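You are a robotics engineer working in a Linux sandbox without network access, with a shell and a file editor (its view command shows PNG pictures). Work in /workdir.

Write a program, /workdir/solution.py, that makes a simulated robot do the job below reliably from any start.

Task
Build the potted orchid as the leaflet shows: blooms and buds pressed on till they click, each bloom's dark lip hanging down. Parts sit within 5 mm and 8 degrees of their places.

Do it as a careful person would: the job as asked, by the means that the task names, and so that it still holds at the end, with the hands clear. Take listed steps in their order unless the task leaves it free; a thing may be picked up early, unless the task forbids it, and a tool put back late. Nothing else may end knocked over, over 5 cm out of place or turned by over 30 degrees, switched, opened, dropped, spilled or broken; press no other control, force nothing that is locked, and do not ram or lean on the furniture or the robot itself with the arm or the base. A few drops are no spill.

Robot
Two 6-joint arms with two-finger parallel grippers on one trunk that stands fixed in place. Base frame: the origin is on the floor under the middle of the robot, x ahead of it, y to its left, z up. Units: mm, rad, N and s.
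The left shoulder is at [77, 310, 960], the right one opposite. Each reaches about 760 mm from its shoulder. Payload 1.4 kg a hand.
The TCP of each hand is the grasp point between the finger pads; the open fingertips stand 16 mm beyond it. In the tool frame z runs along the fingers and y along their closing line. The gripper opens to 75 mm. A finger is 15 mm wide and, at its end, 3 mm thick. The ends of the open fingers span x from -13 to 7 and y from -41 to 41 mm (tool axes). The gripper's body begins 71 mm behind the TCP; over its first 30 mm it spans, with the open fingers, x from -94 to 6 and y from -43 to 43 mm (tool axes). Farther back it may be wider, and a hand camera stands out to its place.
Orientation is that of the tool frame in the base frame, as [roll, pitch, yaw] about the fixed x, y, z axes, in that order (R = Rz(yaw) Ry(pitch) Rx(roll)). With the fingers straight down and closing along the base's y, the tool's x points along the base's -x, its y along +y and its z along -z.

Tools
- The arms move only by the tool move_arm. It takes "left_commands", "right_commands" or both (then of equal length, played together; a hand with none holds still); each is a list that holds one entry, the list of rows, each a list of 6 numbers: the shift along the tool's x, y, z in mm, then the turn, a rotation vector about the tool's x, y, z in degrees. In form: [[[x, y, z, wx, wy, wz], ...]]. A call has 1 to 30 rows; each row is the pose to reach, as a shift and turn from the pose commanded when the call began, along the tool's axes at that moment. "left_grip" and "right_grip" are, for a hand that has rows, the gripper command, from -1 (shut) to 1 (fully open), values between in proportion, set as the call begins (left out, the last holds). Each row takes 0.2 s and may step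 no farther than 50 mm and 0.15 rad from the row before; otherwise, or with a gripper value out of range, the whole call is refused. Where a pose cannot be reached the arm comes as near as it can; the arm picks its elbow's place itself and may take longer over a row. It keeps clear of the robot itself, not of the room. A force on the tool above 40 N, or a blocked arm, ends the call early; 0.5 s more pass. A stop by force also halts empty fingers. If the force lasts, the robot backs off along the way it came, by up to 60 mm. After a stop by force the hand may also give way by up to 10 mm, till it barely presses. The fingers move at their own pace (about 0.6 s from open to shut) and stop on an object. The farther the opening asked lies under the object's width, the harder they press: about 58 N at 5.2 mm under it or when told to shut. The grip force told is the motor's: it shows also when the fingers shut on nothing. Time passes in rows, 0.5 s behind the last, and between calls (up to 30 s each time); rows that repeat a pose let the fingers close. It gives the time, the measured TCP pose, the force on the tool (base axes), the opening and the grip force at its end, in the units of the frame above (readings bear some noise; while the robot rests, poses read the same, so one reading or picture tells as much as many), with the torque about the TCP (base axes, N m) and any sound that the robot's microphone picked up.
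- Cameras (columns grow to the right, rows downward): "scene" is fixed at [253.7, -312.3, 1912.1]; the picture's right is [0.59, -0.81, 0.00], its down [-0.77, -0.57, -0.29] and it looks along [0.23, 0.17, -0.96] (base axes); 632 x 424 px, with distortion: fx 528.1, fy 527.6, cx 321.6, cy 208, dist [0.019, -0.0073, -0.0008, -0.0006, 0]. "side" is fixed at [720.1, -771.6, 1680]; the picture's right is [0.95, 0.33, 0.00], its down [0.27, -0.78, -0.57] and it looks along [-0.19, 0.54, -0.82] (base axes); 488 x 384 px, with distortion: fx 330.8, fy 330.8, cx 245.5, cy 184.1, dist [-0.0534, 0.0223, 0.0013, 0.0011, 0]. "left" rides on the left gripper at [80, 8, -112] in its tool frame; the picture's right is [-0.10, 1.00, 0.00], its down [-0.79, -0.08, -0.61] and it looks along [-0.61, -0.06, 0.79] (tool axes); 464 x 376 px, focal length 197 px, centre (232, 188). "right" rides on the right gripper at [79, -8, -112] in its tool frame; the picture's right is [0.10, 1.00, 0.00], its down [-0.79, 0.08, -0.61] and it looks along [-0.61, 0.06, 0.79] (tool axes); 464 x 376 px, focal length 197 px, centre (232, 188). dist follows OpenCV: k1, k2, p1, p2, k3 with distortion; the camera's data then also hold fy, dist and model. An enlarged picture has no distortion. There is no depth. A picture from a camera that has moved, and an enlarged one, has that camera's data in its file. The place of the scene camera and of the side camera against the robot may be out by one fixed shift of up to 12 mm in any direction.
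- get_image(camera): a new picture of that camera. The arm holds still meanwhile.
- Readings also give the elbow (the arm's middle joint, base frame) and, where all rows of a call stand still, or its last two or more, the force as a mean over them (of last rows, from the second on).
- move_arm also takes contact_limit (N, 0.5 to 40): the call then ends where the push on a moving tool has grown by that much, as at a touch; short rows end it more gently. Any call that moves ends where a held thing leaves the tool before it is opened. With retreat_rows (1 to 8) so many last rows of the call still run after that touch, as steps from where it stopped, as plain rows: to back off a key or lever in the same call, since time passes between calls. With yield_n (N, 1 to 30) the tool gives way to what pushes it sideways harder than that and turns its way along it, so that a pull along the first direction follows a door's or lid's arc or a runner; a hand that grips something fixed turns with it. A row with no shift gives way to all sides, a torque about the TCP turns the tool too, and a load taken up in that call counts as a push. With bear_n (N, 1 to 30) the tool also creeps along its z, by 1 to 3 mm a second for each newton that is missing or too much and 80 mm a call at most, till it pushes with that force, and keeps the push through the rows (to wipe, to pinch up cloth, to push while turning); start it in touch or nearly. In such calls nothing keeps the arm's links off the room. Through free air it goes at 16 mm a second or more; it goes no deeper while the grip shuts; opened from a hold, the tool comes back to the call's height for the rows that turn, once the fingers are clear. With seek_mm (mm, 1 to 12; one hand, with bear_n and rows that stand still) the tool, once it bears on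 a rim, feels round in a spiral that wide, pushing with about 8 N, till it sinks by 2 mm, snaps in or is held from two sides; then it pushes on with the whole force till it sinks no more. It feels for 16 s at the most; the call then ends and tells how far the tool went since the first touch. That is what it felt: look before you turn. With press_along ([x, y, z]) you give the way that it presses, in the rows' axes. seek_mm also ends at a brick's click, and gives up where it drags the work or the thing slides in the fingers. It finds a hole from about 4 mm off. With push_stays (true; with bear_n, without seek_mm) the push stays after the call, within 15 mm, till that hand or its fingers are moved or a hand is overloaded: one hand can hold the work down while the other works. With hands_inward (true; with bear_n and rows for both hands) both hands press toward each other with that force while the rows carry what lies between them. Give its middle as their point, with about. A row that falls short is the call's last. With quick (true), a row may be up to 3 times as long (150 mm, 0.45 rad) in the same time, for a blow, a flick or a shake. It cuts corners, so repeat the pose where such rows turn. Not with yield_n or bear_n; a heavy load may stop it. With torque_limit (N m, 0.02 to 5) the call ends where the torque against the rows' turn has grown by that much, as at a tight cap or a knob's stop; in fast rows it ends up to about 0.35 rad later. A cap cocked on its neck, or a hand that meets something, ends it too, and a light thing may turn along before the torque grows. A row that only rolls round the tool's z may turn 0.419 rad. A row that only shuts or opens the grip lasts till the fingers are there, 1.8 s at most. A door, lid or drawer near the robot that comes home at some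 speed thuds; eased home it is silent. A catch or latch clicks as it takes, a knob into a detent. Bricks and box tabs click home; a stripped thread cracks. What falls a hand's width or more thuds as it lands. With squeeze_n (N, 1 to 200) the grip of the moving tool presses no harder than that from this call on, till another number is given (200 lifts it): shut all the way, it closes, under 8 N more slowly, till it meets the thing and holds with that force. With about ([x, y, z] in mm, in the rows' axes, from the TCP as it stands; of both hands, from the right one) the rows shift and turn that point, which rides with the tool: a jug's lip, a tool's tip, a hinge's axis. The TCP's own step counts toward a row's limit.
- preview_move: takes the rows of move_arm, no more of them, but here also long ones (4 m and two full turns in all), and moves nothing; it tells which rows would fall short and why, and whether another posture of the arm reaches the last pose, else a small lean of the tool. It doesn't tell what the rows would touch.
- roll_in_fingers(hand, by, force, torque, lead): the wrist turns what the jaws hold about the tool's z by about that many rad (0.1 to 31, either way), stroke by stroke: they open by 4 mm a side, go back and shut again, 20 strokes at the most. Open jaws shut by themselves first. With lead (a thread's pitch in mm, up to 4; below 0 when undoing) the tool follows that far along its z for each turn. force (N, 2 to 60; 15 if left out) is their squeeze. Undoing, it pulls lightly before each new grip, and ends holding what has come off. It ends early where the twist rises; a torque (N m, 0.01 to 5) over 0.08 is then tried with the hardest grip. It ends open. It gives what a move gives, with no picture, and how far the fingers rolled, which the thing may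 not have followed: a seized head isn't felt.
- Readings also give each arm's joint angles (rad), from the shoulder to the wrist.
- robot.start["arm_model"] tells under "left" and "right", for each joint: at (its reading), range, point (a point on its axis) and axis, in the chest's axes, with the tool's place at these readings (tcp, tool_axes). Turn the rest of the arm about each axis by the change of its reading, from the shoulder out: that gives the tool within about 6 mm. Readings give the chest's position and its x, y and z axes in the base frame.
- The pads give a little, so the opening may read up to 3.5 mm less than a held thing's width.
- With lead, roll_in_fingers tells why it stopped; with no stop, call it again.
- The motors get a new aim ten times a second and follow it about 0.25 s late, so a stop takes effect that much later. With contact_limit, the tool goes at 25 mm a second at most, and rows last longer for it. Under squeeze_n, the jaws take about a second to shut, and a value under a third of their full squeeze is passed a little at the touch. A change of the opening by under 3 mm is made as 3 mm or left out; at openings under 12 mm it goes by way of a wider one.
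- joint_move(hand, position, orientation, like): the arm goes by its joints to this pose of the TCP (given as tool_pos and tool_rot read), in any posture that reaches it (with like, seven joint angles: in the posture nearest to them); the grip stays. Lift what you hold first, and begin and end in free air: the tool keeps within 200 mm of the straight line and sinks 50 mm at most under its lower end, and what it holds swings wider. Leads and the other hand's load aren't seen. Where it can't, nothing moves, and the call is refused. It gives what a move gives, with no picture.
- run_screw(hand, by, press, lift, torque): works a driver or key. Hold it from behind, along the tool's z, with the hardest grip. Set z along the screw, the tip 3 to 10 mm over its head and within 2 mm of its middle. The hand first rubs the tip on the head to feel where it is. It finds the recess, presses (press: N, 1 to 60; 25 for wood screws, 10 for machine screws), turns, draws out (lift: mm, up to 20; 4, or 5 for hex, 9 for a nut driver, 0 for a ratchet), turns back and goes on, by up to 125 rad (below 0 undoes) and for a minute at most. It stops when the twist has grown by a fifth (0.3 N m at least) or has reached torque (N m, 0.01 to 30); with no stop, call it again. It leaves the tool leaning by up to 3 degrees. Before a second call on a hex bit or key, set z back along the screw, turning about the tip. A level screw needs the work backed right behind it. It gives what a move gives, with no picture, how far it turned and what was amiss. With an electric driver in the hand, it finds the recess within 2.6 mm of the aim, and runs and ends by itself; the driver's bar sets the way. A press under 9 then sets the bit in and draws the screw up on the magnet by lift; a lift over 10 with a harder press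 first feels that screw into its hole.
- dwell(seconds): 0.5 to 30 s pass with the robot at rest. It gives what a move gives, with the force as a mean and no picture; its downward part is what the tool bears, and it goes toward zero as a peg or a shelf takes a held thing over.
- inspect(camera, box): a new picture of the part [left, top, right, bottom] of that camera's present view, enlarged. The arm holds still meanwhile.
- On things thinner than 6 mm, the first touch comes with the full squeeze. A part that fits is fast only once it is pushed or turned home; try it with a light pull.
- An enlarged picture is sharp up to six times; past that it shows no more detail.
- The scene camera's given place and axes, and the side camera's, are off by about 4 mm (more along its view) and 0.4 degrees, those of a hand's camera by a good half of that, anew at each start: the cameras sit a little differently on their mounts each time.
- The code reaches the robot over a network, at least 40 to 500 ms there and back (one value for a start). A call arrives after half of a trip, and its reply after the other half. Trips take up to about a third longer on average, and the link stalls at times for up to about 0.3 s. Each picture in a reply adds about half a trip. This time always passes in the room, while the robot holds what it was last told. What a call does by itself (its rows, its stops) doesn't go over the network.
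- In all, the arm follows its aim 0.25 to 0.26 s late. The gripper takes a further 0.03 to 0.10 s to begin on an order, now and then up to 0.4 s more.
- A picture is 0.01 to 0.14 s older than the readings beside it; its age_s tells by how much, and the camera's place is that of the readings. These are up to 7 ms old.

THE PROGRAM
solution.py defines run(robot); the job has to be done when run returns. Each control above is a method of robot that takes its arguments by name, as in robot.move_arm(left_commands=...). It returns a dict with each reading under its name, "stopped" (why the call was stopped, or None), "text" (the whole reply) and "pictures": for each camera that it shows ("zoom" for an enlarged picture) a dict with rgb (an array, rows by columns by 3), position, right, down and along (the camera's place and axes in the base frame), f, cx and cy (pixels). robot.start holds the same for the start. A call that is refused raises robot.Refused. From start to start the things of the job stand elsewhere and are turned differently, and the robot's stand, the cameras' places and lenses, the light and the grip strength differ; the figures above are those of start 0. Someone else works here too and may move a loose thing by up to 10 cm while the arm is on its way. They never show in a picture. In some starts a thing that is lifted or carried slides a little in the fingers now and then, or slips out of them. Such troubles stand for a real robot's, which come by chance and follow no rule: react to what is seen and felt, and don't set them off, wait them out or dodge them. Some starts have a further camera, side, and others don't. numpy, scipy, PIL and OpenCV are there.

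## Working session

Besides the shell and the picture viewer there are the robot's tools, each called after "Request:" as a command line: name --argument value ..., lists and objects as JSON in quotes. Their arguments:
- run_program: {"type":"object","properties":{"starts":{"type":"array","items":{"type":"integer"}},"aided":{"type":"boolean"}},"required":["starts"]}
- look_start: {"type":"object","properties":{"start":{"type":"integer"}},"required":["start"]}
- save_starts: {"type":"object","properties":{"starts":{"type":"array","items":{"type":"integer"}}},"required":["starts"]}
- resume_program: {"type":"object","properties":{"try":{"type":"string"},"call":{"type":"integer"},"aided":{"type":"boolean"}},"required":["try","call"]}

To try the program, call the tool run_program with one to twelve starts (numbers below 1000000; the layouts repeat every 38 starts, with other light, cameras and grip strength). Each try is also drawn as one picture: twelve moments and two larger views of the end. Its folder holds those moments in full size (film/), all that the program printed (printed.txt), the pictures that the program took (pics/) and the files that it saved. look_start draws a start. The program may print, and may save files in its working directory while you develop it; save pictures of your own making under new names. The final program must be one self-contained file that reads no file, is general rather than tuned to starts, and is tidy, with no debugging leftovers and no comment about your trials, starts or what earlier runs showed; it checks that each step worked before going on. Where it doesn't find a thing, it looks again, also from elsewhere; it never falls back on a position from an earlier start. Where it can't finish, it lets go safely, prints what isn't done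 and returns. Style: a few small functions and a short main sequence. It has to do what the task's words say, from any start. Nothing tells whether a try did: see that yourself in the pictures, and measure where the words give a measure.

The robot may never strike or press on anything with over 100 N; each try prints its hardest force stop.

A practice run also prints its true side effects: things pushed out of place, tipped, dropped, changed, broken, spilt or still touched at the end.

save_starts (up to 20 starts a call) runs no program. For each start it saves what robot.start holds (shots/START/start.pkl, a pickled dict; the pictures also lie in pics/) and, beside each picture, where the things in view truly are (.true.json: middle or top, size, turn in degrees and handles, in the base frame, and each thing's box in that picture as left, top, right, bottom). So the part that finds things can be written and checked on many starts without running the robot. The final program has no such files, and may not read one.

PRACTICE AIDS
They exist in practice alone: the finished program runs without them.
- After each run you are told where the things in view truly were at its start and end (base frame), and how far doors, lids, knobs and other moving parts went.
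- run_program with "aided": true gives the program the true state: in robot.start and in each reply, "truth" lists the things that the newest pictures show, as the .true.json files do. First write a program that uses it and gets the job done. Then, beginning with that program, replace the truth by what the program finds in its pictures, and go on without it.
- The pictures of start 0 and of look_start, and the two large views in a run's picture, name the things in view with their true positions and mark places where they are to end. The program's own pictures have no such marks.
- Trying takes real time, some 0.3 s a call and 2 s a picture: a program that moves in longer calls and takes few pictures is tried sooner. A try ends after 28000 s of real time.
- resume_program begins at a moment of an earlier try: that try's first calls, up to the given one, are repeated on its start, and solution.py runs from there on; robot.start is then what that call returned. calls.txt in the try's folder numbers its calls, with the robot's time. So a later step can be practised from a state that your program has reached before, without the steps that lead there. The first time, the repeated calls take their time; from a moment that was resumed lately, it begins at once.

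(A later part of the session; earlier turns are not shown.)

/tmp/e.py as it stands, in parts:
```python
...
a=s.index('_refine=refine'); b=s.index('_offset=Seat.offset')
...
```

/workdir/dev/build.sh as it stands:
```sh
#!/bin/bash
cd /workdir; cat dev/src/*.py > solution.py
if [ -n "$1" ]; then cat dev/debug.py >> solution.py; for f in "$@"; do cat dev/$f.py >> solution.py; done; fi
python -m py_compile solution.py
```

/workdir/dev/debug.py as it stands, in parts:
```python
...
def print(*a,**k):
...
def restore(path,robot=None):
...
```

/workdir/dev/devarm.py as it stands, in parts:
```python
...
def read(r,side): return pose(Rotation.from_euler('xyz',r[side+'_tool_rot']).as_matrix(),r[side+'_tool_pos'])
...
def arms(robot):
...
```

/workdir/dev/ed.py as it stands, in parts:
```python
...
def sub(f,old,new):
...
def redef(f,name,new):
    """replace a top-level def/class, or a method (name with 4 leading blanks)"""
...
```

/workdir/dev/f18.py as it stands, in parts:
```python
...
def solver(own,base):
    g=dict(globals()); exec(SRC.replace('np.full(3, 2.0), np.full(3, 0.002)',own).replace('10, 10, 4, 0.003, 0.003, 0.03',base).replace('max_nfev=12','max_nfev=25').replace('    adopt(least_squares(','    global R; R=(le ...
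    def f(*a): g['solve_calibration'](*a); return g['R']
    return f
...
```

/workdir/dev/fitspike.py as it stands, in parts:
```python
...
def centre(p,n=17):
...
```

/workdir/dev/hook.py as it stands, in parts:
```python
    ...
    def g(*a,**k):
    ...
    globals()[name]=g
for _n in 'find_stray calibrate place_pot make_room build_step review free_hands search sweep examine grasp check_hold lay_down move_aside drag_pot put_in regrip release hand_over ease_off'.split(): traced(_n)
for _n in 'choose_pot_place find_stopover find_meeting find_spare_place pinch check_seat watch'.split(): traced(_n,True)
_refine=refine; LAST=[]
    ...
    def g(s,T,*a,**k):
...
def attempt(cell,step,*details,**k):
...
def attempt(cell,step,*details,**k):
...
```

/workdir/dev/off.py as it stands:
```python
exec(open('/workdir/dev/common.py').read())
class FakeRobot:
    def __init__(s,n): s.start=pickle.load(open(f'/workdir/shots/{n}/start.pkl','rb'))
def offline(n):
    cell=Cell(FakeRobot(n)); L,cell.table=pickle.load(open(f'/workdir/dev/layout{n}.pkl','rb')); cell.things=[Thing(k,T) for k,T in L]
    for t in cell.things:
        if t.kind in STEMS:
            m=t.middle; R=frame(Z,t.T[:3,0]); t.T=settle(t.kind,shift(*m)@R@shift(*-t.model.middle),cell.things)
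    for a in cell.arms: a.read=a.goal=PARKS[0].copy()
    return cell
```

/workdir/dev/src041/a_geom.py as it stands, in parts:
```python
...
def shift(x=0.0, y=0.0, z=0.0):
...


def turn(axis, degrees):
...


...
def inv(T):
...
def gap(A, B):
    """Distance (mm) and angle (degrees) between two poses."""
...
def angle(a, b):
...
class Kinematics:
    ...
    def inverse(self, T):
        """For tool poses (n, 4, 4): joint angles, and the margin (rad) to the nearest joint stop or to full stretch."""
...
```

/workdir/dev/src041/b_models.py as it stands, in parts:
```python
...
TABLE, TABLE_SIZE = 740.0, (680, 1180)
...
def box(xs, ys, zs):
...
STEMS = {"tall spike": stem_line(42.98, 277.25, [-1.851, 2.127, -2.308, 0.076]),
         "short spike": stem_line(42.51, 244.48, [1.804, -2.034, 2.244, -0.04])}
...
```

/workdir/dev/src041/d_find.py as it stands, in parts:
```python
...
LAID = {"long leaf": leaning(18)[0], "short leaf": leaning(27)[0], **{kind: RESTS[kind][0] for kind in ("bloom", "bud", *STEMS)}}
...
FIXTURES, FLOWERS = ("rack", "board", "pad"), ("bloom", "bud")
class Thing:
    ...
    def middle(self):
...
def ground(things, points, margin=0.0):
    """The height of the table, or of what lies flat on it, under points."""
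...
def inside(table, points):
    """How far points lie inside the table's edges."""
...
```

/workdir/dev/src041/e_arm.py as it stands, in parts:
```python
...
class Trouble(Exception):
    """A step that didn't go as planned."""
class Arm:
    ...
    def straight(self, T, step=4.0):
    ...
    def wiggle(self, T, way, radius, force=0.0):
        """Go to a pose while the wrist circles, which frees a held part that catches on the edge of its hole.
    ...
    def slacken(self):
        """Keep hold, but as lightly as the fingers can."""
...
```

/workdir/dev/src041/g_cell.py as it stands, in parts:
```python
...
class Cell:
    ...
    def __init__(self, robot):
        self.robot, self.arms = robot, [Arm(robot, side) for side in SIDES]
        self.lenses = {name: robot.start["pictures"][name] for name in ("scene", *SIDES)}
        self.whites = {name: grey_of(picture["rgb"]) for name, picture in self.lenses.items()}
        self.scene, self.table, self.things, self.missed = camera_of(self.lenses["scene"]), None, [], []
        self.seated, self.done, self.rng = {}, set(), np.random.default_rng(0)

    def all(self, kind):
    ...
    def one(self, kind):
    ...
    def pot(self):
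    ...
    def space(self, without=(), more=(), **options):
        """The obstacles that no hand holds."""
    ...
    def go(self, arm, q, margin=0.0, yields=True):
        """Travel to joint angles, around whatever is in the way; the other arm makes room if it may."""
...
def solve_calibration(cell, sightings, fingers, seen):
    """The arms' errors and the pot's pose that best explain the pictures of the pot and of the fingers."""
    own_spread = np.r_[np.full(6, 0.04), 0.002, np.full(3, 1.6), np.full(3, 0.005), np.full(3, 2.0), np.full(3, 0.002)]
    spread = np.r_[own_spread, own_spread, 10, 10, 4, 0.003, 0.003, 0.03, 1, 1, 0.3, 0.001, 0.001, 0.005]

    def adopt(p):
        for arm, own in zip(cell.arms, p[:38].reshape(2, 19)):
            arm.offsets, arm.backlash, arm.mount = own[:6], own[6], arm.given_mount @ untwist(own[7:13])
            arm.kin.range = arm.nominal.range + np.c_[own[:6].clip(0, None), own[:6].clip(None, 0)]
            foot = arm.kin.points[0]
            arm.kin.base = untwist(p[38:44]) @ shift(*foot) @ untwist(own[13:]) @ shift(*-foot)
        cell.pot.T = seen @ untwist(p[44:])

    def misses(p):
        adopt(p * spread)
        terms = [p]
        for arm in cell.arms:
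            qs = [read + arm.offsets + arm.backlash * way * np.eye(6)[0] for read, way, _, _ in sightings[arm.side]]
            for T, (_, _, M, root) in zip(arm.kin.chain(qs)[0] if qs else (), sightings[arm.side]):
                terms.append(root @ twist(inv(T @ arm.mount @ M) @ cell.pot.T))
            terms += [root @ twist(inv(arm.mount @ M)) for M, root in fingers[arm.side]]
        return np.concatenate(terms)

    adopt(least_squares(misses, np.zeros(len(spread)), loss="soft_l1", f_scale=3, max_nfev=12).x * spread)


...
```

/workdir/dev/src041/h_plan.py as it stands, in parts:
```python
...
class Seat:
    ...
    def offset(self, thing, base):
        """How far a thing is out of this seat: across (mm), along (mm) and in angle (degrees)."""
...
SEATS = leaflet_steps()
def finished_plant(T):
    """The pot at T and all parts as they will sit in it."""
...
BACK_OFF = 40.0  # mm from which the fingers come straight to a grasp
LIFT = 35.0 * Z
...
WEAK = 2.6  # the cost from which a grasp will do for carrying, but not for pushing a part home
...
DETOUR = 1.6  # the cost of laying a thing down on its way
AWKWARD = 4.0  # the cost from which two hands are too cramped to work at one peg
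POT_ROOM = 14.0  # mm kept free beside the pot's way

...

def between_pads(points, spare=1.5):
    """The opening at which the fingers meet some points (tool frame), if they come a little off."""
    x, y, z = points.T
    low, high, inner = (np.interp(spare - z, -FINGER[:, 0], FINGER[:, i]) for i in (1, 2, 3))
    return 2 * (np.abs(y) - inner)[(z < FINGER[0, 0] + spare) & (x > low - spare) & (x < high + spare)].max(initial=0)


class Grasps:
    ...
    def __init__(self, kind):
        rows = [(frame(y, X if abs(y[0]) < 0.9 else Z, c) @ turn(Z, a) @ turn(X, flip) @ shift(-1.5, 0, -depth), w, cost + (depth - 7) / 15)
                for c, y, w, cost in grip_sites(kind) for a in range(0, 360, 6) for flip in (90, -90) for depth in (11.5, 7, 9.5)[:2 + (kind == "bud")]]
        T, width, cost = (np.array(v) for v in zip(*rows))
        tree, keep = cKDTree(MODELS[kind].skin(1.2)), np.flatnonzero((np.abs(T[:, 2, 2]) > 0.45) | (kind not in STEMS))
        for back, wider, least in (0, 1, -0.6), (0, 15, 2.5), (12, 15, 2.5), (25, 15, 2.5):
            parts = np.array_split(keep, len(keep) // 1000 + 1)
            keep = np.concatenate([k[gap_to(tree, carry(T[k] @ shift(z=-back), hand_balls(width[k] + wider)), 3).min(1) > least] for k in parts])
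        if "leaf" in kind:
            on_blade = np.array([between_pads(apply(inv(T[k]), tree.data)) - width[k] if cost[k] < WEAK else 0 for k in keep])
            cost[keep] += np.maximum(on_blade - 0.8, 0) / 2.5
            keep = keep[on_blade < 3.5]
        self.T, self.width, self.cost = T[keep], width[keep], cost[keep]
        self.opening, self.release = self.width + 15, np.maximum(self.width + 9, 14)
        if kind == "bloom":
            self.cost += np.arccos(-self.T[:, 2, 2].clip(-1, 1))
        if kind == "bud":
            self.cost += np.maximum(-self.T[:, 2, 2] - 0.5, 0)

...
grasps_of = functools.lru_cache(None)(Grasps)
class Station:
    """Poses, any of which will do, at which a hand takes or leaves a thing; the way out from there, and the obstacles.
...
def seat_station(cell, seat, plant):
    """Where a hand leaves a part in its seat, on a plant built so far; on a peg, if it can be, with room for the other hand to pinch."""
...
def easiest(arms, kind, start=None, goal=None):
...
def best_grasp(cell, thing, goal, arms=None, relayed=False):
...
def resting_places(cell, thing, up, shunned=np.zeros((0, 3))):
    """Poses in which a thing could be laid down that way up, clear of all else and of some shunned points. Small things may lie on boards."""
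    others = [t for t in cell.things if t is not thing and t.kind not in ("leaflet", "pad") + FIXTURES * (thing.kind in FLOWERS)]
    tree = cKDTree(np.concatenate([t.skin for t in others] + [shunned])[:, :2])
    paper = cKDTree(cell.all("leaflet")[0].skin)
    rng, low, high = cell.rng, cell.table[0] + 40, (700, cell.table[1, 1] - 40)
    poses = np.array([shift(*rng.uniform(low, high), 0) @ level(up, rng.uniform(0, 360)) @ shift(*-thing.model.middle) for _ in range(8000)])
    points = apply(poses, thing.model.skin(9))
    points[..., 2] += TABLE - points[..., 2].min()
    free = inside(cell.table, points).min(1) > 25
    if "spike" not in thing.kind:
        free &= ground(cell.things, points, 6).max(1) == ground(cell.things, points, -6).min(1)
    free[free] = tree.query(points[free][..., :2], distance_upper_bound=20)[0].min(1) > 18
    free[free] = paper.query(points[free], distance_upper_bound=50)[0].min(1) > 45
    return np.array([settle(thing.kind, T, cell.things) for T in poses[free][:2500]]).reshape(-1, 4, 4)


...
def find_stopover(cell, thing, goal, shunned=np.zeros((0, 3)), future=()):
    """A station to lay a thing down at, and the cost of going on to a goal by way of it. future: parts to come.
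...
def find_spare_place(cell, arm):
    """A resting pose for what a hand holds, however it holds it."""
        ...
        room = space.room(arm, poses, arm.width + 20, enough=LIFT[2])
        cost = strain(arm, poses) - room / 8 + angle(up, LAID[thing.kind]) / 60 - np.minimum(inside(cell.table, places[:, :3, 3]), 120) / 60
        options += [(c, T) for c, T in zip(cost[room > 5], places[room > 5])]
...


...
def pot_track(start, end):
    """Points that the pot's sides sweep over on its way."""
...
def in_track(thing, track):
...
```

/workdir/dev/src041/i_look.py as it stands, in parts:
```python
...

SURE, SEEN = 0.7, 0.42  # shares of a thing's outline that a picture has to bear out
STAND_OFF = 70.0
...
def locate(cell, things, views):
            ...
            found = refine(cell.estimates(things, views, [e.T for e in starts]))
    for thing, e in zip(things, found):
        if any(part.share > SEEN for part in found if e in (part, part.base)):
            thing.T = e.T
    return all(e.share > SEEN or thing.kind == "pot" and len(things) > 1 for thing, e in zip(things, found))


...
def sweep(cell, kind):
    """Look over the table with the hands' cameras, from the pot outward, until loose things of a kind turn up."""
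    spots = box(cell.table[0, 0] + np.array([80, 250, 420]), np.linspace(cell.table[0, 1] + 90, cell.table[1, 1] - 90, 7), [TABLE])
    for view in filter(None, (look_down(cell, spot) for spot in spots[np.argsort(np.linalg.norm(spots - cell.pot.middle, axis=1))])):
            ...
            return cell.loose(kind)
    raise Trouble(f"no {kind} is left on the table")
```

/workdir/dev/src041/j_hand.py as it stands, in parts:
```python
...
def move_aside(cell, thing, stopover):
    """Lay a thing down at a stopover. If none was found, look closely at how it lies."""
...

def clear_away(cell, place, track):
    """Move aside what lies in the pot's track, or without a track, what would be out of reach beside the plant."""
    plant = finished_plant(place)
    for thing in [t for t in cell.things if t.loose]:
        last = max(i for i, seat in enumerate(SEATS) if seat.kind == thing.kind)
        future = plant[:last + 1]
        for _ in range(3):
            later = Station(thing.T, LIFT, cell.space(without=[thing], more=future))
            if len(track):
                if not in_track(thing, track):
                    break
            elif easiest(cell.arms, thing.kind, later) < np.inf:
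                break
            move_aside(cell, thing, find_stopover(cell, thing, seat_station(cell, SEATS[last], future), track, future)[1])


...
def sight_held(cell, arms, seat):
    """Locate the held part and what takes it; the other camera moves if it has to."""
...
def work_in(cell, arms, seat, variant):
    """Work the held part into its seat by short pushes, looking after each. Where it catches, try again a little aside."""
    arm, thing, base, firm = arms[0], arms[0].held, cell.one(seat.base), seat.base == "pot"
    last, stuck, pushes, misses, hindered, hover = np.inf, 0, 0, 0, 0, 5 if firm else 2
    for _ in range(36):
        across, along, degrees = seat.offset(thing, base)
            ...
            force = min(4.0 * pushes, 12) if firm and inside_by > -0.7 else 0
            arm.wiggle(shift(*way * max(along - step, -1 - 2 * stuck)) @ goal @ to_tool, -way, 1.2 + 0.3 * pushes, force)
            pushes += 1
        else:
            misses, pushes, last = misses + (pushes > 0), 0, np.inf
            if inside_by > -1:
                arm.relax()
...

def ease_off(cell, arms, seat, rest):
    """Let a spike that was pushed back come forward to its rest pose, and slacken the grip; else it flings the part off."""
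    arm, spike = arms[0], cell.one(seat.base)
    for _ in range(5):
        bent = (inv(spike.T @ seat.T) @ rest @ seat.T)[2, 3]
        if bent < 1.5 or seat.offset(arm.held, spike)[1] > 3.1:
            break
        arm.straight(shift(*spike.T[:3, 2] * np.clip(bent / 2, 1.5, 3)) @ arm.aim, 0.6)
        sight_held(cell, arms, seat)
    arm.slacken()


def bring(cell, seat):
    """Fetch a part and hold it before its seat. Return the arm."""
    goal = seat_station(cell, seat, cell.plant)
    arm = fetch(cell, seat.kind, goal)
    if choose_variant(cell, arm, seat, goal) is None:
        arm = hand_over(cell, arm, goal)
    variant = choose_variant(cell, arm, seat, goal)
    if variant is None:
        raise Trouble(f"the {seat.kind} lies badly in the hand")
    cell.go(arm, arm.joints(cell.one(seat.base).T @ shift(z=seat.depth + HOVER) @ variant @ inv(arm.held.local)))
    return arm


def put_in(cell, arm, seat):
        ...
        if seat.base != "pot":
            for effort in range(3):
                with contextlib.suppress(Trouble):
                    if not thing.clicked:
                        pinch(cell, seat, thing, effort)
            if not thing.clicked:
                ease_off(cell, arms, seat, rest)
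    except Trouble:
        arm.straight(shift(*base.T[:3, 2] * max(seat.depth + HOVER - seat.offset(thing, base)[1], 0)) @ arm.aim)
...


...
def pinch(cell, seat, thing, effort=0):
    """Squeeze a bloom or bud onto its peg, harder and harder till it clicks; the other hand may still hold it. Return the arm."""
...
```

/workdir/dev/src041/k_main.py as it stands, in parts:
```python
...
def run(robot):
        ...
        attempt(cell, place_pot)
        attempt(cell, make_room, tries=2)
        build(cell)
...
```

```bash
cd /workdir
cat dev/ed.py; cat > /tmp/e1.py <<'EOF'
exec(open('/workdir/dev/ed.py').read())
sub('g','np.full(3, 2.0), np.full(3, 0.002)]','np.full(3, 12.0), np.full(3, 0.02)]')
sub('g','10, 10, 4, 0.003, 0.003, 0.03, 1,','10, 10, 4, 0.003, 0.003, 0.01, 1,')
sub('g','max_nfev=12','max_nfev=20')
# far blooms
sub('h','''def between_pads(''','''def far_grasps(kind):
    """Tool poses, widths and costs that hold a bloom short of its middle, for one that lies at the end of an arm's reach."""
    return [(turn(Z, heading) @ shift(-short, 0, 13.5) @ turn(Y, 180 - tilt) @ turn(Z, 180) @ shift(-1.5, 0, -11.5), 44.5 - short / 3, WEAK + short / 4)
            for heading in range(0, 360, 8) for tilt in (51, 54, 57) for short in (2, 6, 10) if kind == "bloom"]


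def between_pads(''')
sub('h','T, width, cost = (np.array(v) for v in zip(*rows))','T, width, cost = (np.array(v) for v in zip(*rows, *far_grasps(kind)))')
# stopovers
sub('h','free = inside(cell.table, points).min(1) > 25','free = inside(cell.table, points).min(1) > EDGE_ROOM')
sub('h','POT_ROOM = 14.0','EDGE_ROOM = 60.0  # mm kept between the table\'s edge and a thing that is laid down\nPOT_ROOM = 14.0')
sub('h','rng, low, high = cell.rng, cell.table[0] + 40, (700, cell.table[1, 1] - 40)','rng, low, high = cell.rng, cell.table[0] + EDGE_ROOM, (700, cell.table[1, 1] - EDGE_ROOM)')
sub('h','angle(up, LAID[thing.kind]) / 60','angle(up, LAID[thing.kind]) / 30')
redef('h','choose_pot_place','''def unpaired(cell, T):
    """For the pot at T, a cost for the outermost pegs, at which one hand has to hold the bud while the other pinches it."""
    plant, cost = finished_plant(T), 0
    for i, seat in enumerate(SEATS):
        if seat.kind == "bud":
            station = seat_station(cell, seat, plant[:i + 1])
            cost += 0.015 * easiest(cell.arms, "bud", goal=station) if station.pinches else 0.15
    return cost


def choose_pot_place(cell):
    """Where the pot can be dragged to so that the arms reach every leaf and pinch every peg, with few things in the way."""
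    plant, fixtures = finished_plant(shift(z=TABLE)), [t for t in cell.things if t.kind in FIXTURES]
    needs = [(clear_pinches if part.kind in FLOWERS else clear_grasps)(cell.table, part.kind, part.T, plant[:i])
             for i, part in enumerate(plant) if i and part.kind not in STEMS]
    near = [t for t in cell.things if t.loose and np.linalg.norm(t.middle - cell.pot.middle) < 400 + t.model.radius]

    def blocked(start, end):
        return (ground(fixtures, pot_track(start, end), 5) > TABLE).any()

    def margin(arm, poses):
        return np.minimum(arm.kin.inverse(poses)[1], arm.kin.inverse(poses @ shift(z=-BACK_OFF))[1] + 0.03)

    def merit(T):
        if blocked(cell.pot.T, T):
            return -9
        y, off_centre, track = T[1, 3], abs(T[1, 0] - np.sin(np.arctan2(T[1, 3], T[0, 3]))), pot_track(cell.pot.T, T)
        reach = min(max((margin(arm, shift(4, 0, -TABLE) @ T @ turn(Z, off) @ poses) - 0.03 * cost).max() for arm in cell.arms)
                    for poses, cost in needs for off in (-2.5, 2.5))
        effort = sum(0.02 + 0.04 * (t.kind in STEMS) for t in near if in_track(t, track)) + abs(y - cell.pot.T[1, 3]) / 8e3 + off_centre / 4
        return np.interp(reach, (-1, 0.1, 0.18), (-4, 0.1, 0.18)) - effort - np.interp(y, (-75, -30, 0), (0, 0.05, 0.15))

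    places, checked = [], []
    for y, yaw in itertools.product(range(-185, 126, 10), range(-20, 6, 5)):
        row = (shift(x, y, TABLE) @ turn(Z, yaw) for x in max(cell.table[0, 0] + 172, 430) + np.arange(0, 80, 4))
        places += [shift(x) @ T for T in itertools.islice((T for T in row if not blocked(T, T)), 1) for x in (0, 20, 40)]
    for value, T in sorted(((merit(T), T) for T in places), key=lambda option: -option[0]):
        if len(checked) > 14 or any(best > value - 0.01 for best, _ in checked):
            break
        if not any(np.less(gap(T, U), (15, 3)).all() for _, U in checked):
            checked.append((value - unpaired(cell, T), T))
    return max(checked, key=lambda option: option[0])[1]
''')
# clearing
redef('j','clear_away','''def clear_away(cell, place, track):
    """Move aside what lies in the pot's track, or without a track, what would be out of reach beside the plant."""
    plant = finished_plant(place)
    for thing in sorted((t for t in cell.things if t.loose), key=lambda t: t.middle[0]):
        last = max(i for i, seat in enumerate(SEATS) if seat.kind == thing.kind)
        future = plant[:last + 1]
        for moves in itertools.count():
            later = Station(thing.T, LIFT, cell.space(without=[thing], more=future))
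            if not thing.loose or not (in_track(thing, track) if len(track) else easiest(cell.arms, thing.kind, later) == np.inf):
                break
            if moves > 3:
                raise Trouble(f"a {thing.kind} stays in the way")
            move_aside(cell, thing, find_stopover(cell, thing, seat_station(cell, SEATS[last], future), track, future)[1])
'''.replace('if not thing.loose or not (','if thing not in cell.things or not ('))
sub('k','attempt(cell, make_room, tries=2)','attempt(cell, make_room, tries=3)')
# pressing home
redef('j','ease_off','''def ease_off(cell, arms, seat, rest):
    """Let a spike that was pushed back come forward to its rest pose, with the held part still deep on its peg."""
    arm, spike = arms[0], cell.one(seat.base)
    for _ in range(5):
        bent, along = (inv(spike.T @ seat.T) @ rest @ seat.T)[2, 3], seat.offset(arm.held, spike)[1]
        if bent < 2 or along > 3.1:
            break
        arm.straight(shift(*spike.T[:3, 2] * np.clip(bent / 2, 1.5, 3)) @ arm.aim, 0.6)
        sight_held(cell, arms, seat)
    if (along := seat.offset(arm.held, spike)[1]) > 3.5:
        arm.straight(shift(*spike.T[:3, 2] * (2.5 - along)) @ arm.aim, 0.6)


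def press_home(cell, arms, seat, rest):
    """Pinch the held part on with the other hand. Failing that, leave it so that the spike doesn't fling it off when it is let go."""
    thing = arms[0].held
    for effort in range(4):
        with contextlib.suppress(Trouble):
            pinch(cell, seat, thing, effort)
        if thing.clicked:
            return
        if not effort:
            ease_off(cell, arms, seat, rest)
    arms[0].slacken()
'''.replace('bent, along = (inv(spike.T @ seat.T) @ rest @ seat.T)[2, 3], seat.offset(arm.held, spike)[1]','bent = (inv(spike.T @ seat.T) @ rest @ seat.T)[2, 3]').replace('if bent < 2 or along > 3.1','if bent < 2 or seat.offset(arm.held, spike)[1] > 3.1'))
sub('j','''            for effort in range(3):
                with contextlib.suppress(Trouble):
                    if not thing.clicked:
                        pinch(cell, seat, thing, effort)
            if not thing.clicked:
                ease_off(cell, arms, seat, rest)
''','''            press_home(cell, arms, seat, rest)
''')
# drift
sub('j','''    last, stuck, pushes, misses, hindered, hover = np.inf, 0, 0, 0, 0, 5 if firm else 2
''','''    last, stuck, pushes, misses, hindered, hover, drift = np.inf, 0, 0, 0, 0, 5 if firm else 2, np.zeros(3)
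''')
sub('j','''arm.wiggle(shift(*way * max(along - step, -1 - 2 * stuck)) @ goal @ to_tool''','''arm.wiggle(shift(*way * max(along - step, -1 - 2 * stuck) - drift * (inside_by < 1.5)) @ goal @ to_tool''')
sub('j','''            misses, pushes, last = misses + (pushes > 0), 0, np.inf
''','''            if pushes and inside_by < 1.5 and astray > 2:
                drift = drift + aside * (0.7 if seat.kind in STEMS else 0.25)
            misses, pushes, last = misses + (pushes > 0), 0, np.inf
''')
sub('j','Where it catches, try again a little aside.','Where it catches, aim off against its drift.')
# held things against a dark ground
sub('i','''    for thing, e in zip(things, found):
        if any(part.share > SEEN for part in found if e in (part, part.base)):
            thing.T = e.T
    return all(e.share > SEEN or thing.kind == "pot" and len(things) > 1 for thing, e in zip(things, found))''',
'''    seen = [e for thing, e in zip(things, found) if e.share > (GLIMPSED if things[0].kind == "pot" and isinstance(thing.parent, Arm) else SEEN)]
    for thing, e in zip(things, found):
        if any(e in (part, part.base) for part in seen):
            thing.T = e.T
    return all(e in seen or thing.kind == "pot" and len(things) > 1 for thing, e in zip(things, found))''')
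sub('i',"SURE, SEEN = 0.7, 0.42  # shares of a thing's outline that a picture has to bear out","SURE, SEEN, GLIMPSED = 0.7, 0.42, 0.34  # shares of a thing's outline that a picture has to bear out; least before the dark soil")
# sweeps
sub('i','''    spots = box(cell.table[0, 0] + np.array([80, 250, 420])''','''    if cell.fruitless.count(kind) > 2:
        raise Trouble(f"no {kind} has turned up")
    spots = box(cell.table[0, 0] + np.array([80, 250, 420])''')
sub('i','''    raise Trouble(f"no {kind} is left on the table")''','''    cell.fruitless.append(kind)
    raise Trouble(f"no {kind} is left on the table")''')
sub('g','self.seated, self.done, self.rng = {}, set(), np.random.default_rng(0)','self.seated, self.done, self.fruitless, self.rng = {}, set(), [], np.random.default_rng(0)')
EOF
python /tmp/e1.py; grep -n "estimate.each" dev/src/c_vision.py; cat dev/hook.py | head -70
```

```text
"""sub(file, old, new): exact unique replacement in dev/src"""
import glob
def sub(f,old,new):
    p=glob.glob('/workdir/dev/src/%s_*.py'%f)[0] if len(f)==1 else f
    s=open(p).read(); assert s.count(old)==1,(p,s.count(old),old[:60]); open(p,'w').write(s.replace(old,new))
def redef(f,name,new):
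    """replace a top-level def/class, or a method (name with 4 leading blanks)"""
    import re
    p=glob.glob('/workdir/dev/src/%s_*.py'%f)[0]; s=open(p).read(); ind=name[:len(name)-len(name.lstrip())]
    m=re.search(r'^%s(def|class) %s\b.*?(?=^\n*%s|\Z)'%(ind,name.strip(),r'\n(?=\S)' if not ind else r'\n(?= {0,4}\S)'),s,re.S|re.M); assert m,name
    if new: s=s[:m.start()]+new.strip('\n')+'\n'+s[m.end():]
    else: s=s[:m.start()]+s[m.end():].lstrip('\n')
    open(p,'w').write(s)
258:        estimate.each = [(edge.hits.sum(), len(edge.hits)) for key, edge in edges.items() if key[0] == i]


DEPTH=[0]
def brief(a):
    if isinstance(a,Arm): return a.side
    if isinstance(a,Thing): return '%s@%s'%(a.kind,a.middle.round().astype(int))
    if isinstance(a,Seat): return '#%d %s'%(SEATS.index(a),a.kind)
    if isinstance(a,(list,tuple)) and len(a)<4: return '['+','.join(filter(None,map(brief,a)))+']'
    if isinstance(a,(str,int,bool,np.integer,np.bool_)): return str(a)
    if isinstance(a,float): return '%.1f'%a
    if isinstance(a,np.ndarray) and a.shape==(4,4): return 'T%s'%a[:3,3].round()
    if isinstance(a,Station): return 'S%s'%a.poses[0,:3,3].round()
    return ''
def note(*a): print(' '*DEPTH[0]+'[%d|%d]'%(R[0].n,R[0].last['t']),*a)
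def traced(name,result=False):
    f=globals()[name]
    @functools.wraps(f)
    def g(*a,**k):
        note(name,*filter(None,map(brief,a))); DEPTH[0]+=1; c=time.process_time()
        try:
            r=f(*a,**k)
            if result: note('->',brief(r),'cpu %.1f'%(time.process_time()-c))
            return r
        except Trouble as e:
            if not getattr(e,'told',0): note('TROUBLE',e); e.told=1
            raise
        finally: DEPTH[0]-=1
    globals()[name]=g
for _n in 'find_stray calibrate place_pot make_room build_step review free_hands search sweep examine grasp check_hold lay_down move_aside drag_pot put_in regrip release hand_over ease_off'.split(): traced(_n)
for _n in 'choose_pot_place find_stopover find_meeting find_spare_place pinch check_seat watch'.split(): traced(_n,True)
_refine=refine; LAST=[]
def refine(estimates):
    LAST.append(_refine(estimates)); return LAST[-1]
_locate=locate
def locate(cell,things,views):
    before=[t.T for t in things]; name='f%04d'%R[0].n; st=record(cell,things,views); LAST.clear()
    ok=_locate(cell,things,views); same=[e for e in LAST if len(e)==len(things)]
    last=same[-1] if len(things)>1 else next((e for e in same[::-1] if np.allclose(e[0].T,things[0].T)),same[0])
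    save_fit(last,name); st['ok']=ok; st['after']=[t.T for t in things]
    note('locate',ok,*['%s %.2f %s'%(t.kind,e.share,rel(b,t.T).round(1)) for t,e,b in zip(things,last,before)])
    return ok
_offset=Seat.offset
def _off(s,thing,base):
    r=_offset(s,thing,base); note('   offset %.1f %.1f %.1fdeg'%r,rel(base.T@s.T,thing.T).round(1)); return r
Seat.offset=_off
_grip=Arm.grip
def _g(s,width,force=200):
    _grip(s,width,force)
    if not width: note('shut',s.side,force,'N width',s.width)
Arm.grip=_g
def _moved(name):
    f=getattr(Arm,name)
    def g(s,T,*a,**k):
        r=f(s,T,*a,**k); note(name,s.side,a[2:3] if name=='wiggle' else '','miss',(s.T[:3,3]-T[:3,3]).round(1),'%.1fdeg'%gap(s.T,T)[1],'F',R[0].last[s.side+'_contact_force']); return r
    setattr(Arm,name,g)
for _n in 'approach wiggle enter'.split(): _moved(_n)
_take=Arm.take
def _t(s,thing):
    _take(s,thing); note('take',s.side,thing.kind,'tcp in thing',inv(thing.local)[:3,3].round(1),'z',inv(thing.local)[:3,2],'y',inv(thing.local)[:3,1],'tilt %.0f'%angle(s.T[:3,2],-Z))
Arm.take=_t
_attempt=attempt
def attempt(cell,step,*details,**k):
    CELL[0]=cell; checkpoint(cell,'c_'+step.__name__+''.join('%02d'%SEATS.index(d) for d in details)+'b'*os.path.exists('c_review.pkl'))
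    return _attempt(cell,step,*details,**k)
CELL=[None]
def guarded(f,*a):
    try: f(*a)
    except Exception: print(traceback.format_exc()); say(traceback.format_exc()[-600:])
    say('done',len(CELL[0].done),'troubles',LIMIT['seen'],'calls',R[0].n,'t',R[0].last['t'],'pics',R[0].pics,'cpu',round(time.process_time()),'real',round(time.time()-T00))
_run=run
```

```bash
cd /workdir; python - <<'EOF'
exec(open('/workdir/dev/ed.py').read())
sub('h',' @ turn(Y, 180 - tilt) @ turn(Z, 180) @ shift(-1.5, 0, -11.5)',' @ turn(Y, 180 - tilt) @ shift(-1.5, 0, -11.5)')
EOF
cat > dev/f16.py <<'EOF'
exec(open('/workdir/dev/common.py').read())
cell=restore('/workdir/runs/041_start1/c_build_step00.pkl')
far=max(cell.all('bloom'),key=lambda t:t.middle[0]); g=grasps_of('bloom'); print(len(g.T)); T=far.T
for dx in 0,6,12,18,24:
    far.T=shift(dx)@T; c,a,k=best_grasp(cell,far,None); print(dx,c,a.side,(g.T[k][:3,3],g.T[k][:3,2],g.width[k]) if c<99 else '')
EOF
export OMP_NUM_THREADS=1 OPENBLAS_NUM_THREADS=1; python dev/f16.py; (timeout 560 python dev/f11.py 0 1 > /tmp/a.txt 2>&1 &  timeout 560 python dev/f11.py 14 6 > /tmp/b.txt 2>&1; wait); cat /tmp/a.txt /tmp/b.txt
```

```text
4675
0 2.7774194537726 left (array([ 8.42, -0.  , 21.47]), array([-0.81,  0.  , -0.59]), np.float64(44.5))
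6 5.527383888453642 left (array([10.4 ,  0.73, 21.47]), array([-0.81, -0.06, -0.59]), np.float64(43.833333333333336))
12 6.229919820609843 left (array([10.8 ,  0.76, 21.02]), array([-0.84, -0.06, -0.54]), np.float64(43.833333333333336))
18 7.28936499584393 left (array([14.79,  1.03, 21.02]), array([-0.84, -0.06, -0.54]), np.float64(42.5))
24 8.35403822247374 left (array([18.78,  1.31, 21.02]), array([-0.84, -0.06, -0.54]), np.float64(41.166666666666664))
START 0 [633. -44.] [530. -85.] [lle(472,-90) r3.0>561,-361] [sle(487,-25) r1.1>577,-469] | [bbl(658,-160) r1.6>461,227] |  0:r0.3 1:r1.2 2:l0.4 3:r1.2 4:l2.5 5:l1.6 6:l0.5 7:l1.1 8:l0.5 9:l1.0 10:l1.3 11:r3.9 12:[ssp(749,-424) r2.0>625,-379] r0.4 13:[bbl(522,111) l0.8>472,231] l1.7 14:[bbl(433,-376) r0.3>435,20] l0.7 15:[bbl(400,-324) r0.8>469,127] l0.8 16:[bbl(519,-245) r1.6>475,154] l0.1 17:[bbl(469,-590) r0.9>469,165] l0.0 18:[bbu(490,-514) r0.5>453,122] l1.5 time 425
START 14 [608. -60.] [ 528. -125.] [lle(463,-76) r1.1>521,-353] | |  0:r0.3 1:r0.7 2:r0.6 3:[sle(616,-226) r1.2>517,-410] r1.0 4:l1.9 5:l1.1 6:l0.0 7:l0.5 8:l0.5 9:l1.5 10:r0.4 11:l0.7 12:r2.4{a68} 13:[bbl(370,-297) r0.6>411,136] l1.3 14:[bbl(451,-427) r0.0>413,-3] l0.5 15:[bbl(453,-227) r1.4>450,153] l0.1 16:[bbl(655,50) l1.8>440,269] l0.2 17:[bbl(433,-518) r0.3>423,27] l0.1 18*:r1.0 time 326
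```

```bash
cd /workdir; cat > dev/f19.py <<'EOF'
exec(open('/workdir/dev/off.py').read())
_u=unpaired
def unpaired(cell,T):
    t=time.time(); r=_u(cell,T); print('   ',T[:2,3],'%.0f'%np.degrees(np.arcsin(T[1,0])),'unpaired %.3f'%r,'value %.3f'%sys._getframe(1).f_locals['value'],'%.0fs'%(time.time()-t)); return r
for n in map(int,sys.argv[1:]):
    cell=offline(n); t0=time.time()
    if cell.pot.T[0,0]<0: cell.pot.T=cell.pot.T@turn(Z,180)
    [grasps_of(k) for k in ('bud','long leaf','short leaf')]; t1=time.time()
    T=choose_pot_place(cell); print(n,cell.table[0,0],T[:2,3],'%.0f'%np.degrees(np.arcsin(T[1,0])),'%.0fs %.0fs'%(t1-t0,time.time()-t1),flush=True)
EOF
export OMP_NUM_THREADS=1 OPENBLAS_NUM_THREADS=1; (timeout 400 python dev/f19.py 0 1 > /tmp/a.txt 2>&1 &  timeout 400 python dev/f19.py 14 6 > /tmp/b.txt 2>&1; wait); cat /tmp/a.txt /tmp/b.txt; uptime; ps aux --sort=-%cpu | head -4 | cut -c1-150
```

```text
    [ 530. -125.] -10 unpaired 0.160 value 0.116 15s
    [ 530. -145.] -10 unpaired 0.156 value 0.105 15s
    [ 530. -105.] -10 unpaired 0.181 value 0.100 17s
    [ 526. -105.] -5 unpaired 0.161 value 0.085 16s
    [522. -75.] 0 unpaired 0.164 value 0.083 11s
    [526. -75.] -5 unpaired 0.063 value 0.082 18s
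    [ 546. -105.] -5 unpaired 0.187 value 0.081 15s
    [530. -85.] -10 unpaired 0.050 value 0.079 12s
    [ 550. -145.] -10 unpaired 0.181 value 0.077 12s
    [522. -55.] 0 unpaired 0.061 value 0.074 12s
    [546. -85.] -5 unpaired 0.072 value 0.053 17s
    [ 550. -125.] -10 unpaired 0.074 value 0.044 15s
    [ 570. -145.] -10 unpaired 0.184 value 0.042 12s
0 346.0 [530. -85.] -10 7s 220s
    [524. -85.] -5 unpaired 0.066 value 0.065 18s
    [528. -85.] -10 unpaired 0.049 value 0.057 14s
    [520. -75.] 0 unpaired 0.164 value 0.048 11s
    [520. -55.] 0 unpaired 0.061 value 0.044 11s
    [524. -65.] -5 unpaired 0.068 value 0.039 17s
    [ 524. -105.] -10 unpaired 0.030 value 0.032 13s
    [544. -85.] -5 unpaired 0.179 value 0.019 15s
1 344.0 [528. -85.] -10 0s 134s
    [ 528. -105.] -10 unpaired 0.077 value 0.149 17s
    [ 528. -125.] -10 unpaired 0.060 value 0.138 16s
    [ 524. -105.] -5 unpaired 0.160 value 0.127 16s
    [528. -85.] -10 unpaired 0.054 value 0.113 15s
    [ 544. -105.] -5 unpaired 0.176 value 0.110 15s
    [ 548. -135.] -10 unpaired 0.085 value 0.108 15s
    [ 528. -145.] -10 unpaired 0.156 value 0.107 13s
    [524. -85.] -5 unpaired 0.068 value 0.102 17s
14 308.0 [ 528. -125.] -10 7s 160s
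    [508. -85.] -10 unpaired 0.026 value 0.133 17s
    [500. -55.] -5 unpaired 0.028 value 0.131 19s
    [504. -75.] -5 unpaired 0.044 value 0.121 18s
6 304.0 [508. -85.] -10 0s 86s
 06:05:39 up 1 day,  9:45,  0 users,  load average: 1.16, 1.44, 1.12
USER       PID %CPU %MEM    VSZ   RSS TTY      STAT START   TIME COMMAND
root         1  0.2  0.3  69052 15788 ?        S<Ll Jan01   5:25 /process_api --firecracker-init --addr 0.0.0.0:2024 --max-ws-buffer-size 32768 --bloc
root     16928  0.2  0.0      0     0 ?        I    05:44   0:02 [kdamond.0]
```

```bash
cd /workdir; python - <<'EOF'
exec(open('/workdir/dev/ed.py').read())
sub('h','cost += 0.015 * easiest(cell.arms, "bud", goal=station) if station.pinches else 0.15','cost += np.interp(easiest(cell.arms, "bud", goal=station), (1, AWKWARD), (0, 0.1)) if station.pinches else 0.15')
sub('h','AWKWARD = 4.0','AWKWARD = 5.0')
sub('h','len(checked) > 14','len(checked) > 11')
EOF
grep -n "LIMIT" dev/*.py | grep -v "^dev/x" | cut -c1-220; sed -e 's/^    for seat in (SEATS\[1::-1\].*/    for seat in [SEATS[i] for i in (0,1,2,3,4,12)]:/' -e 's/^for n in map/unpaired=lambda cell,T:0\nfor n in map/' dev/f11.py > dev/f20.py
```

```text
dev/hook.py:69:    say('done',len(CELL[0].done),'troubles',LIMIT['seen'],'calls',R[0].n,'t',R[0].last['t'],'pics',R[0].pics,'cpu',round(time.process_time()),'real',round(time.time()-T00))
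dev/hook.py:72:LIMIT=dict(troubles=14,real=5000,seen=0)
dev/hook.py:75:    LIMIT['seen']+=1
dev/hook.py:76:    if LIMIT['seen']>LIMIT['troubles']: checkpoint(cell,'c_end'); raise RuntimeError('too many troubles')
dev/hook.py:80:    if time.time()-T00>LIMIT['real']: checkpoint(cell,'c_end'); raise RuntimeError('time')
```

```bash
cd /workdir; sed -i 's/troubles=14,real=5000/troubles=14,real=11000/' dev/hook.py; dev/build.sh states hook; python -c "import ast;ast.parse(open('solution.py').read())"; rm -rf dev/src042; cp -r dev/src dev/src042; export OMP_NUM_THREADS=1 OPENBLAS_NUM_THREADS=1; nohup nice -n 19 python dev/f20.py 2 3 4 5 7 8 9 10 11 12 13 15 16 17 18 19 1 6 > /tmp/f20.txt 2>&1 & sleep 100; cat /tmp/f20.txt; df -h /workdir | tail -1; free -m | head -2
```

```text
/dev/vda        252G  5.3G   76G   7% /
               total        used        free      shared  buff/cache   available
Mem:            3984         487        3401          13         349        3497
```

Request:
run_program --starts '[20,21,22,23]'

```text
start 20: the program ran to its end; ended at 1373 s after 659 calls; force stops 0; side effects: none; picture: runs/042_start20/film.png
truly, at the start (base frame, mm): orchid pot middle [651.0, 15.0, 779.0], turned 98.0 degrees; long orchid leaf middle [475.0, -84.0, 770.0], turned 0.0 degrees; long orchid leaf middle [475.0, 52.0, 770.0], turned 0.0 degrees; short orchid leaf middle [401.0, -2.0, 762.0], turned 3.0 degrees; short orchid leaf middle [455.0, -152.0, 770.0], turned 0.0 degrees; tall flower spike middle [721.0, 250.0, 759.0], turned -29.0 degrees; short flower spike middle [567.0, -352.0, 758.0], turned 176.0 degrees; orchid bloom middle [403.0, 157.0, 757.0], turned 127.0 degrees; orchid bloom middle [476.0, 122.0, 757.0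], turned -60.0 degrees; orchid bloom middle [413.0, 405.0, 749.0], turned 4.0 degrees; orchid bloom middle [483.0, 196.0, 757.0], turned -45.0 degrees; orchid bloom middle [416.0, 276.0, 757.0], turned -85.0 degrees; orchid bloom middle [490.0, 269.0, 757.0], turned -140.0 degrees; orchid bud middle [383.0, 320.0, 747.0], turned 66.0 degrees; orchid bloom middle [573.0, -185.0, 749.0], turned -159.0 degrees; orchid bloom middle [692.0, -97.0, 749.0], turned -89.0 degrees
truly, at the end (base frame, mm): orchid pot middle [653.0, 23.0, 779.0], turned 112.0 degrees; long orchid leaf middle [554.0, -274.0, 750.0], turned 91.0 degrees; long orchid leaf middle [687.0, -62.0, 818.0], turned -68.0 degrees; short orchid leaf middle [402.0, -3.0, 762.0], turned 2.0 degrees; short orchid leaf middle [455.0, -153.0, 770.0], turned 0.0 degrees; tall flower spike middle [721.0, 250.0, 759.0], turned -29.0 degrees; short flower spike middle [567.0, -352.0, 758.0], turned 176.0 degrees; orchid bloom middle [403.0, 157.0, 757.0], turned 127.0 degrees; orchid bloom middle [476.0, 122.0, 757.0], turned -60.0 degrees; orchid bloom middle [413.0, 405.0, 749.0], turned 4.0 degrees; orchid bloom middle [483.0, 196.0, 757.0], turned -45.0 degrees; orchid bloom middle [416.0, 276.0, 757.0], turned -85.0 degrees; orchid bloom middle [490.0, 269.0, 757.0], turned -140.0 degrees; orchid bud middle [383.0, 320.0, 747.0], turned 66.0 degrees; orchid bloom middle [573.0, -185.0, 749.0], turned -159.0 degrees; orchid bloom middle [468.0, -352.0, 757.0], turned -107.0 degrees
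ep, seat)
    ~~~~~~~^^^^^^^^^^^^^^^^^^^^^^^^
  File "solution.py", line 2860, in attempt
    return _attempt2(cell,step,*details,**k)
  File "solution.py", line 2843, in attempt
    return _attempt(cell,step,*details,**k)
  File "solution.py", line 2685, in attempt
    free_hands(cell)
    ~~~~~~~~~~^^^^^^
  File "solution.py", line 2855, in free_hands
    if LIMIT['seen']>LIMIT['troubles']: checkpoint(cell,'c_end'); raise RuntimeError('too many troubles')
                                                                  ^^^^^^^^^^^^^^^^^^^^^^^^^^^^^^^^^^^^^^^
RuntimeError: too many troubles

done 1 troubles 15 calls 659 t 1357.6 pics 354 cpu 1168 real 2881

start 21: the program ran to its end; ended at 847 s after 368 calls; force stops 0; side effects: none; picture: runs/042_start21/film.png
truly, at the start (base frame, mm): orchid pot middle [688.0, 39.0, 779.0], turned 117.0 degrees; long orchid leaf middle [525.0, -34.0, 770.0], turned 0.0 degrees; long orchid leaf middle [525.0, 102.0, 770.0], turned 0.0 degrees; short orchid leaf middle [505.0, 34.0, 770.0], turned 0.0 degrees; short orchid leaf middle [412.0, 16.0, 749.0], turned -82.0 degrees; tall flower spike middle [673.0, 299.0, 759.0], turned -41.0 degrees; short flower spike middle [720.0, -284.0, 759.0], turned -127.0 degrees; orchid bloom middle [481.0, 177.0, 757.0], turned -93.0 degrees; orchid bloom middle [555.0, 173.0, 757.0], turned -58.0 degrees; orchid bloom middle [410.0, 236.0, 749.0], turned -174.0 degrees; orchid bloom middle [519.0, 542.0, 749.0], turned 158.0 degrees; orchid bloom middle [422.0, 297.0, 749.0], turned 87.0 degrees; orchid bloom middle [563.0, 321.0, 757.0], turned -138.0 degrees; orchid bud middle [484.0, 471.0, 747.0], turned 82.0 degrees; orchid bloom middle [765.0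, -90.0, 749.0], turned -27.0 degrees; orchid bloom middle [493.0, -482.0, 749.0], turned -131.0 degrees
truly, at the end (base frame, mm): orchid pot middle [688.0, 39.0, 779.0], turned 117.0 degrees; long orchid leaf middle [594.0, -347.0, 750.0], turned 58.0 degrees; long orchid leaf middle [729.0, -42.0, 818.0], turned -63.0 degrees; short orchid leaf middle [505.0, 34.0, 770.0], turned 0.0 degrees; short orchid leaf middle [412.0, 16.0, 749.0], turned -82.0 degrees; tall flower spike middle [673.0, 299.0, 759.0], turned -41.0 degrees; short flower spike middle [720.0, -284.0, 759.0], turned -127.0 degrees; orchid bloom middle [481.0, 177.0, 757.0], turned -93.0 degrees; orchid bloom middle [555.0, 173.0, 757.0], turned -58.0 degrees; orchid bloom middle [410.0, 236.0, 749.0], turned -174.0 degrees; orchid bloom middle [519.0, 542.0, 749.0], turned 158.0 degrees; orchid bloom middle [422.0, 297.0, 749.0], turned 87.0 degrees; orchid bloom middle [563.0, 321.0, 757.0], turned -138.0 degrees; orchid bud middle [484.0, 471.0, 747.0], turned 82.0 degrees; orchid bloom middle [765.0, -90.0, 749.0], turned -27.0 degrees; orchid bloom middle [493.0, -482.0, 749.0], turned -131.0 degrees
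ep, seat)
    ~~~~~~~^^^^^^^^^^^^^^^^^^^^^^^^
  File "solution.py", line 2860, in attempt
    return _attempt2(cell,step,*details,**k)
  File "solution.py", line 2843, in attempt
    return _attempt(cell,step,*details,**k)
  File "solution.py", line 2685, in attempt
    free_hands(cell)
    ~~~~~~~~~~^^^^^^
  File "solution.py", line 2855, in free_hands
    if LIMIT['seen']>LIMIT['troubles']: checkpoint(cell,'c_end'); raise RuntimeError('too many troubles')
                                                                  ^^^^^^^^^^^^^^^^^^^^^^^^^^^^^^^^^^^^^^^
RuntimeError: too many troubles

done 1 troubles 15 calls 368 t 845.5 pics 237 cpu 598 real 1536

start 22: the program ran to its end; ended at 3240 s after 1487 calls; force stops 0; side effects: none; picture: runs/042_start22/film.png
truly, at the start (base frame, mm): orchid pot middle [581.0, -36.0, 779.0], turned 107.0 degrees; long orchid leaf middle [375.0, -34.0, 770.0], turned 0.0 degrees; long orchid leaf middle [259.0, -26.0, 750.0], turned -82.0 degrees; short orchid leaf middle [355.0, 34.0, 770.0], turned 0.0 degrees; short orchid leaf middle [470.0, -37.0, 749.0], turned 86.0 degrees; tall flower spike middle [523.0, 299.0, 759.0], turned -41.0 degrees; short flower spike middle [580.0, -365.0, 759.0], turned -101.0 degrees; orchid bloom middle [358.0, 225.0, 757.0], turned -90.0 degrees; orchid bloom middle [432.0, 226.0, 757.0], turned -55.0 degrees; orchid bloom middle [358.0, 299.0, 757.0], turned -110.0 degrees; orchid bloom middle [432.0, 300.0, 757.0], turned -40.0 degrees; orchid bloom middle [323.0, 536.0, 749.0], turned -22.0 degrees; orchid bloom middle [431.0, 374.0, 757.0], turned -135.0 degrees; orchid bud middle [289.0, 250.0, 747.0], turned 172.0 degrees; orchid bloom middle [282.0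, -392.0, 749.0], turned 94.0 degrees; orchid bloom middle [403.0, -173.0, 757.0], turned -53.0 degrees
truly, at the end (base frame, mm): orchid pot middle [432.0, -84.0, 779.0], turned 80.0 degrees; long orchid leaf middle [416.0, -174.0, 818.0], turned -100.0 degrees; long orchid leaf middle [448.0, 5.0, 818.0], turned 80.0 degrees; short orchid leaf middle [368.0, -73.0, 819.0], turned 170.0 degrees; short orchid leaf middle [495.0, -95.0, 819.0], turned -10.0 degrees; tall flower spike middle [443.0, 20.0, 897.0], turned -100.0 degrees; short flower spike middle [412.0, -177.0, 882.0], turned -100.0 degrees; orchid bloom middle [437.0, 48.0, 962.0], turned -100.0 degrees; orchid bloom middle [409.0, -138.0, 890.0], turned -100.0 degrees; orchid bloom middle [430.0, 5.0, 936.0], turned -100.0 degrees; orchid bloom middle [428.0, 3.0, 990.0], turned -100.0 degrees; orchid bloom middle [425.0, -28.0, 893.0], turned -100.0 degrees; orchid bloom middle [420.0, -48.0, 943.0], turned -100.0 degrees; orchid bud middle [443.0, 112.0, 984.0], turned 80.0 degrees; orchid bloom middle [403.0, -180.0, 983.0], turned -100.0 degrees; orchid bloom middle [440.0, 73.0, 1012.0], turned -100.0 degrees
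done 19 troubles 5 calls 1487 t 3240.2 pics 510 cpu 527 real 3707

start 23: the program ran to its end; ended at 2210 s after 1225 calls; force stops 0; side effects: none; picture: runs/042_start23/film.png
truly, at the start (base frame, mm): orchid pot middle [538.0, -13.0, 779.0], turned -115.0 degrees; long orchid leaf middle [363.0, -85.0, 770.0], turned -3.0 degrees; long orchid leaf middle [371.0, 50.0, 770.0], turned -3.0 degrees; short orchid leaf middle [347.0, -16.0, 770.0], turned -3.0 degrees; short orchid leaf middle [339.0, -152.0, 770.0], turned -3.0 degrees; tall flower spike middle [566.0, 291.0, 759.0], turned -39.0 degrees; short flower spike middle [517.0, -341.0, 759.0], turned -143.0 degrees; orchid bloom middle [354.0, 130.0, 757.0], turned -89.0 degrees; orchid bloom middle [428.0, 131.0, 757.0], turned -54.0 degrees; orchid bloom middle [284.0, 168.0, 749.0], turned -13.0 degrees; orchid bloom middle [327.0, 311.0, 749.0], turned 137.0 degrees; orchid bloom middle [309.0, 428.0, 749.0], turned 34.0 degrees; orchid bloom middle [425.0, 279.0, 757.0], turned -134.0 degrees; orchid bud middle [368.0, 388.0, 747.0], turned 146.0 degrees; orchid bloom middle [283.0, -277.0, 749.0], turned -177.0 degrees; orchid bloom middle [576.0, -125.0, 749.0], turned 125.0 degrees
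truly, at the end (base frame, mm): orchid pot middle [518.0, -134.0, 790.0], turned -109.0 degrees; long orchid leaf middle [587.0, -62.0, 787.0], turned 71.0 degrees; long orchid leaf middle [454.0, -163.0, 755.0], turned -60.0 degrees; short orchid leaf middle [570.0, -49.0, 771.0], turned -162.0 degrees; short orchid leaf middle [392.0, -29.0, 768.0], turned 149.0 degrees; tall flower spike middle [566.0, 291.0, 759.0], turned -39.0 degrees; short flower spike middle [521.0, -350.0, 759.0], turned -143.0 degrees; orchid bloom middle [354.0, 130.0, 757.0], turned -89.0 degrees; orchid bloom middle [428.0, 131.0, 757.0], turned -54.0 degrees; orchid bloom middle [284.0, 168.0, 749.0], turned -13.0 degrees; orchid bloom middle [327.0, 311.0, 749.0], turned 137.0 degrees; orchid bloom middle [309.0, 428.0, 749.0], turned 34.0 degrees; orchid bloom middle [425.0, 279.0, 757.0], turned -134.0 degrees; orchid bud middle [368.0, 388.0, 747.0], turned 146.0 degrees; orchid bloom middle [283.0, -277.0, 749.0], turned -177.0 degrees; orchid bloom middle [539.0, -71.0, 750.0], turned 136.0 degrees
ep, seat)
    ~~~~~~~^^^^^^^^^^^^^^^^^^^^^^^^
  File "solution.py", line 2860, in attempt
    return _attempt2(cell,step,*details,**k)
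  File "solution.py", line 2843, in attempt
    return _attempt(cell,step,*details,**k)
  File "solution.py", line 2685, in attempt
    free_hands(cell)
    ~~~~~~~~~~^^^^^^
  File "solution.py", line 2855, in free_hands
    if LIMIT['seen']>LIMIT['troubles']: checkpoint(cell,'c_end'); raise RuntimeError('too many troubles')
                                                                  ^^^^^^^^^^^^^^^^^^^^^^^^^^^^^^^^^^^^^^^
RuntimeError: too many troubles

done 1 troubles 15 calls 1225 t 2209.5 pics 626 cpu 456 real 2746
```

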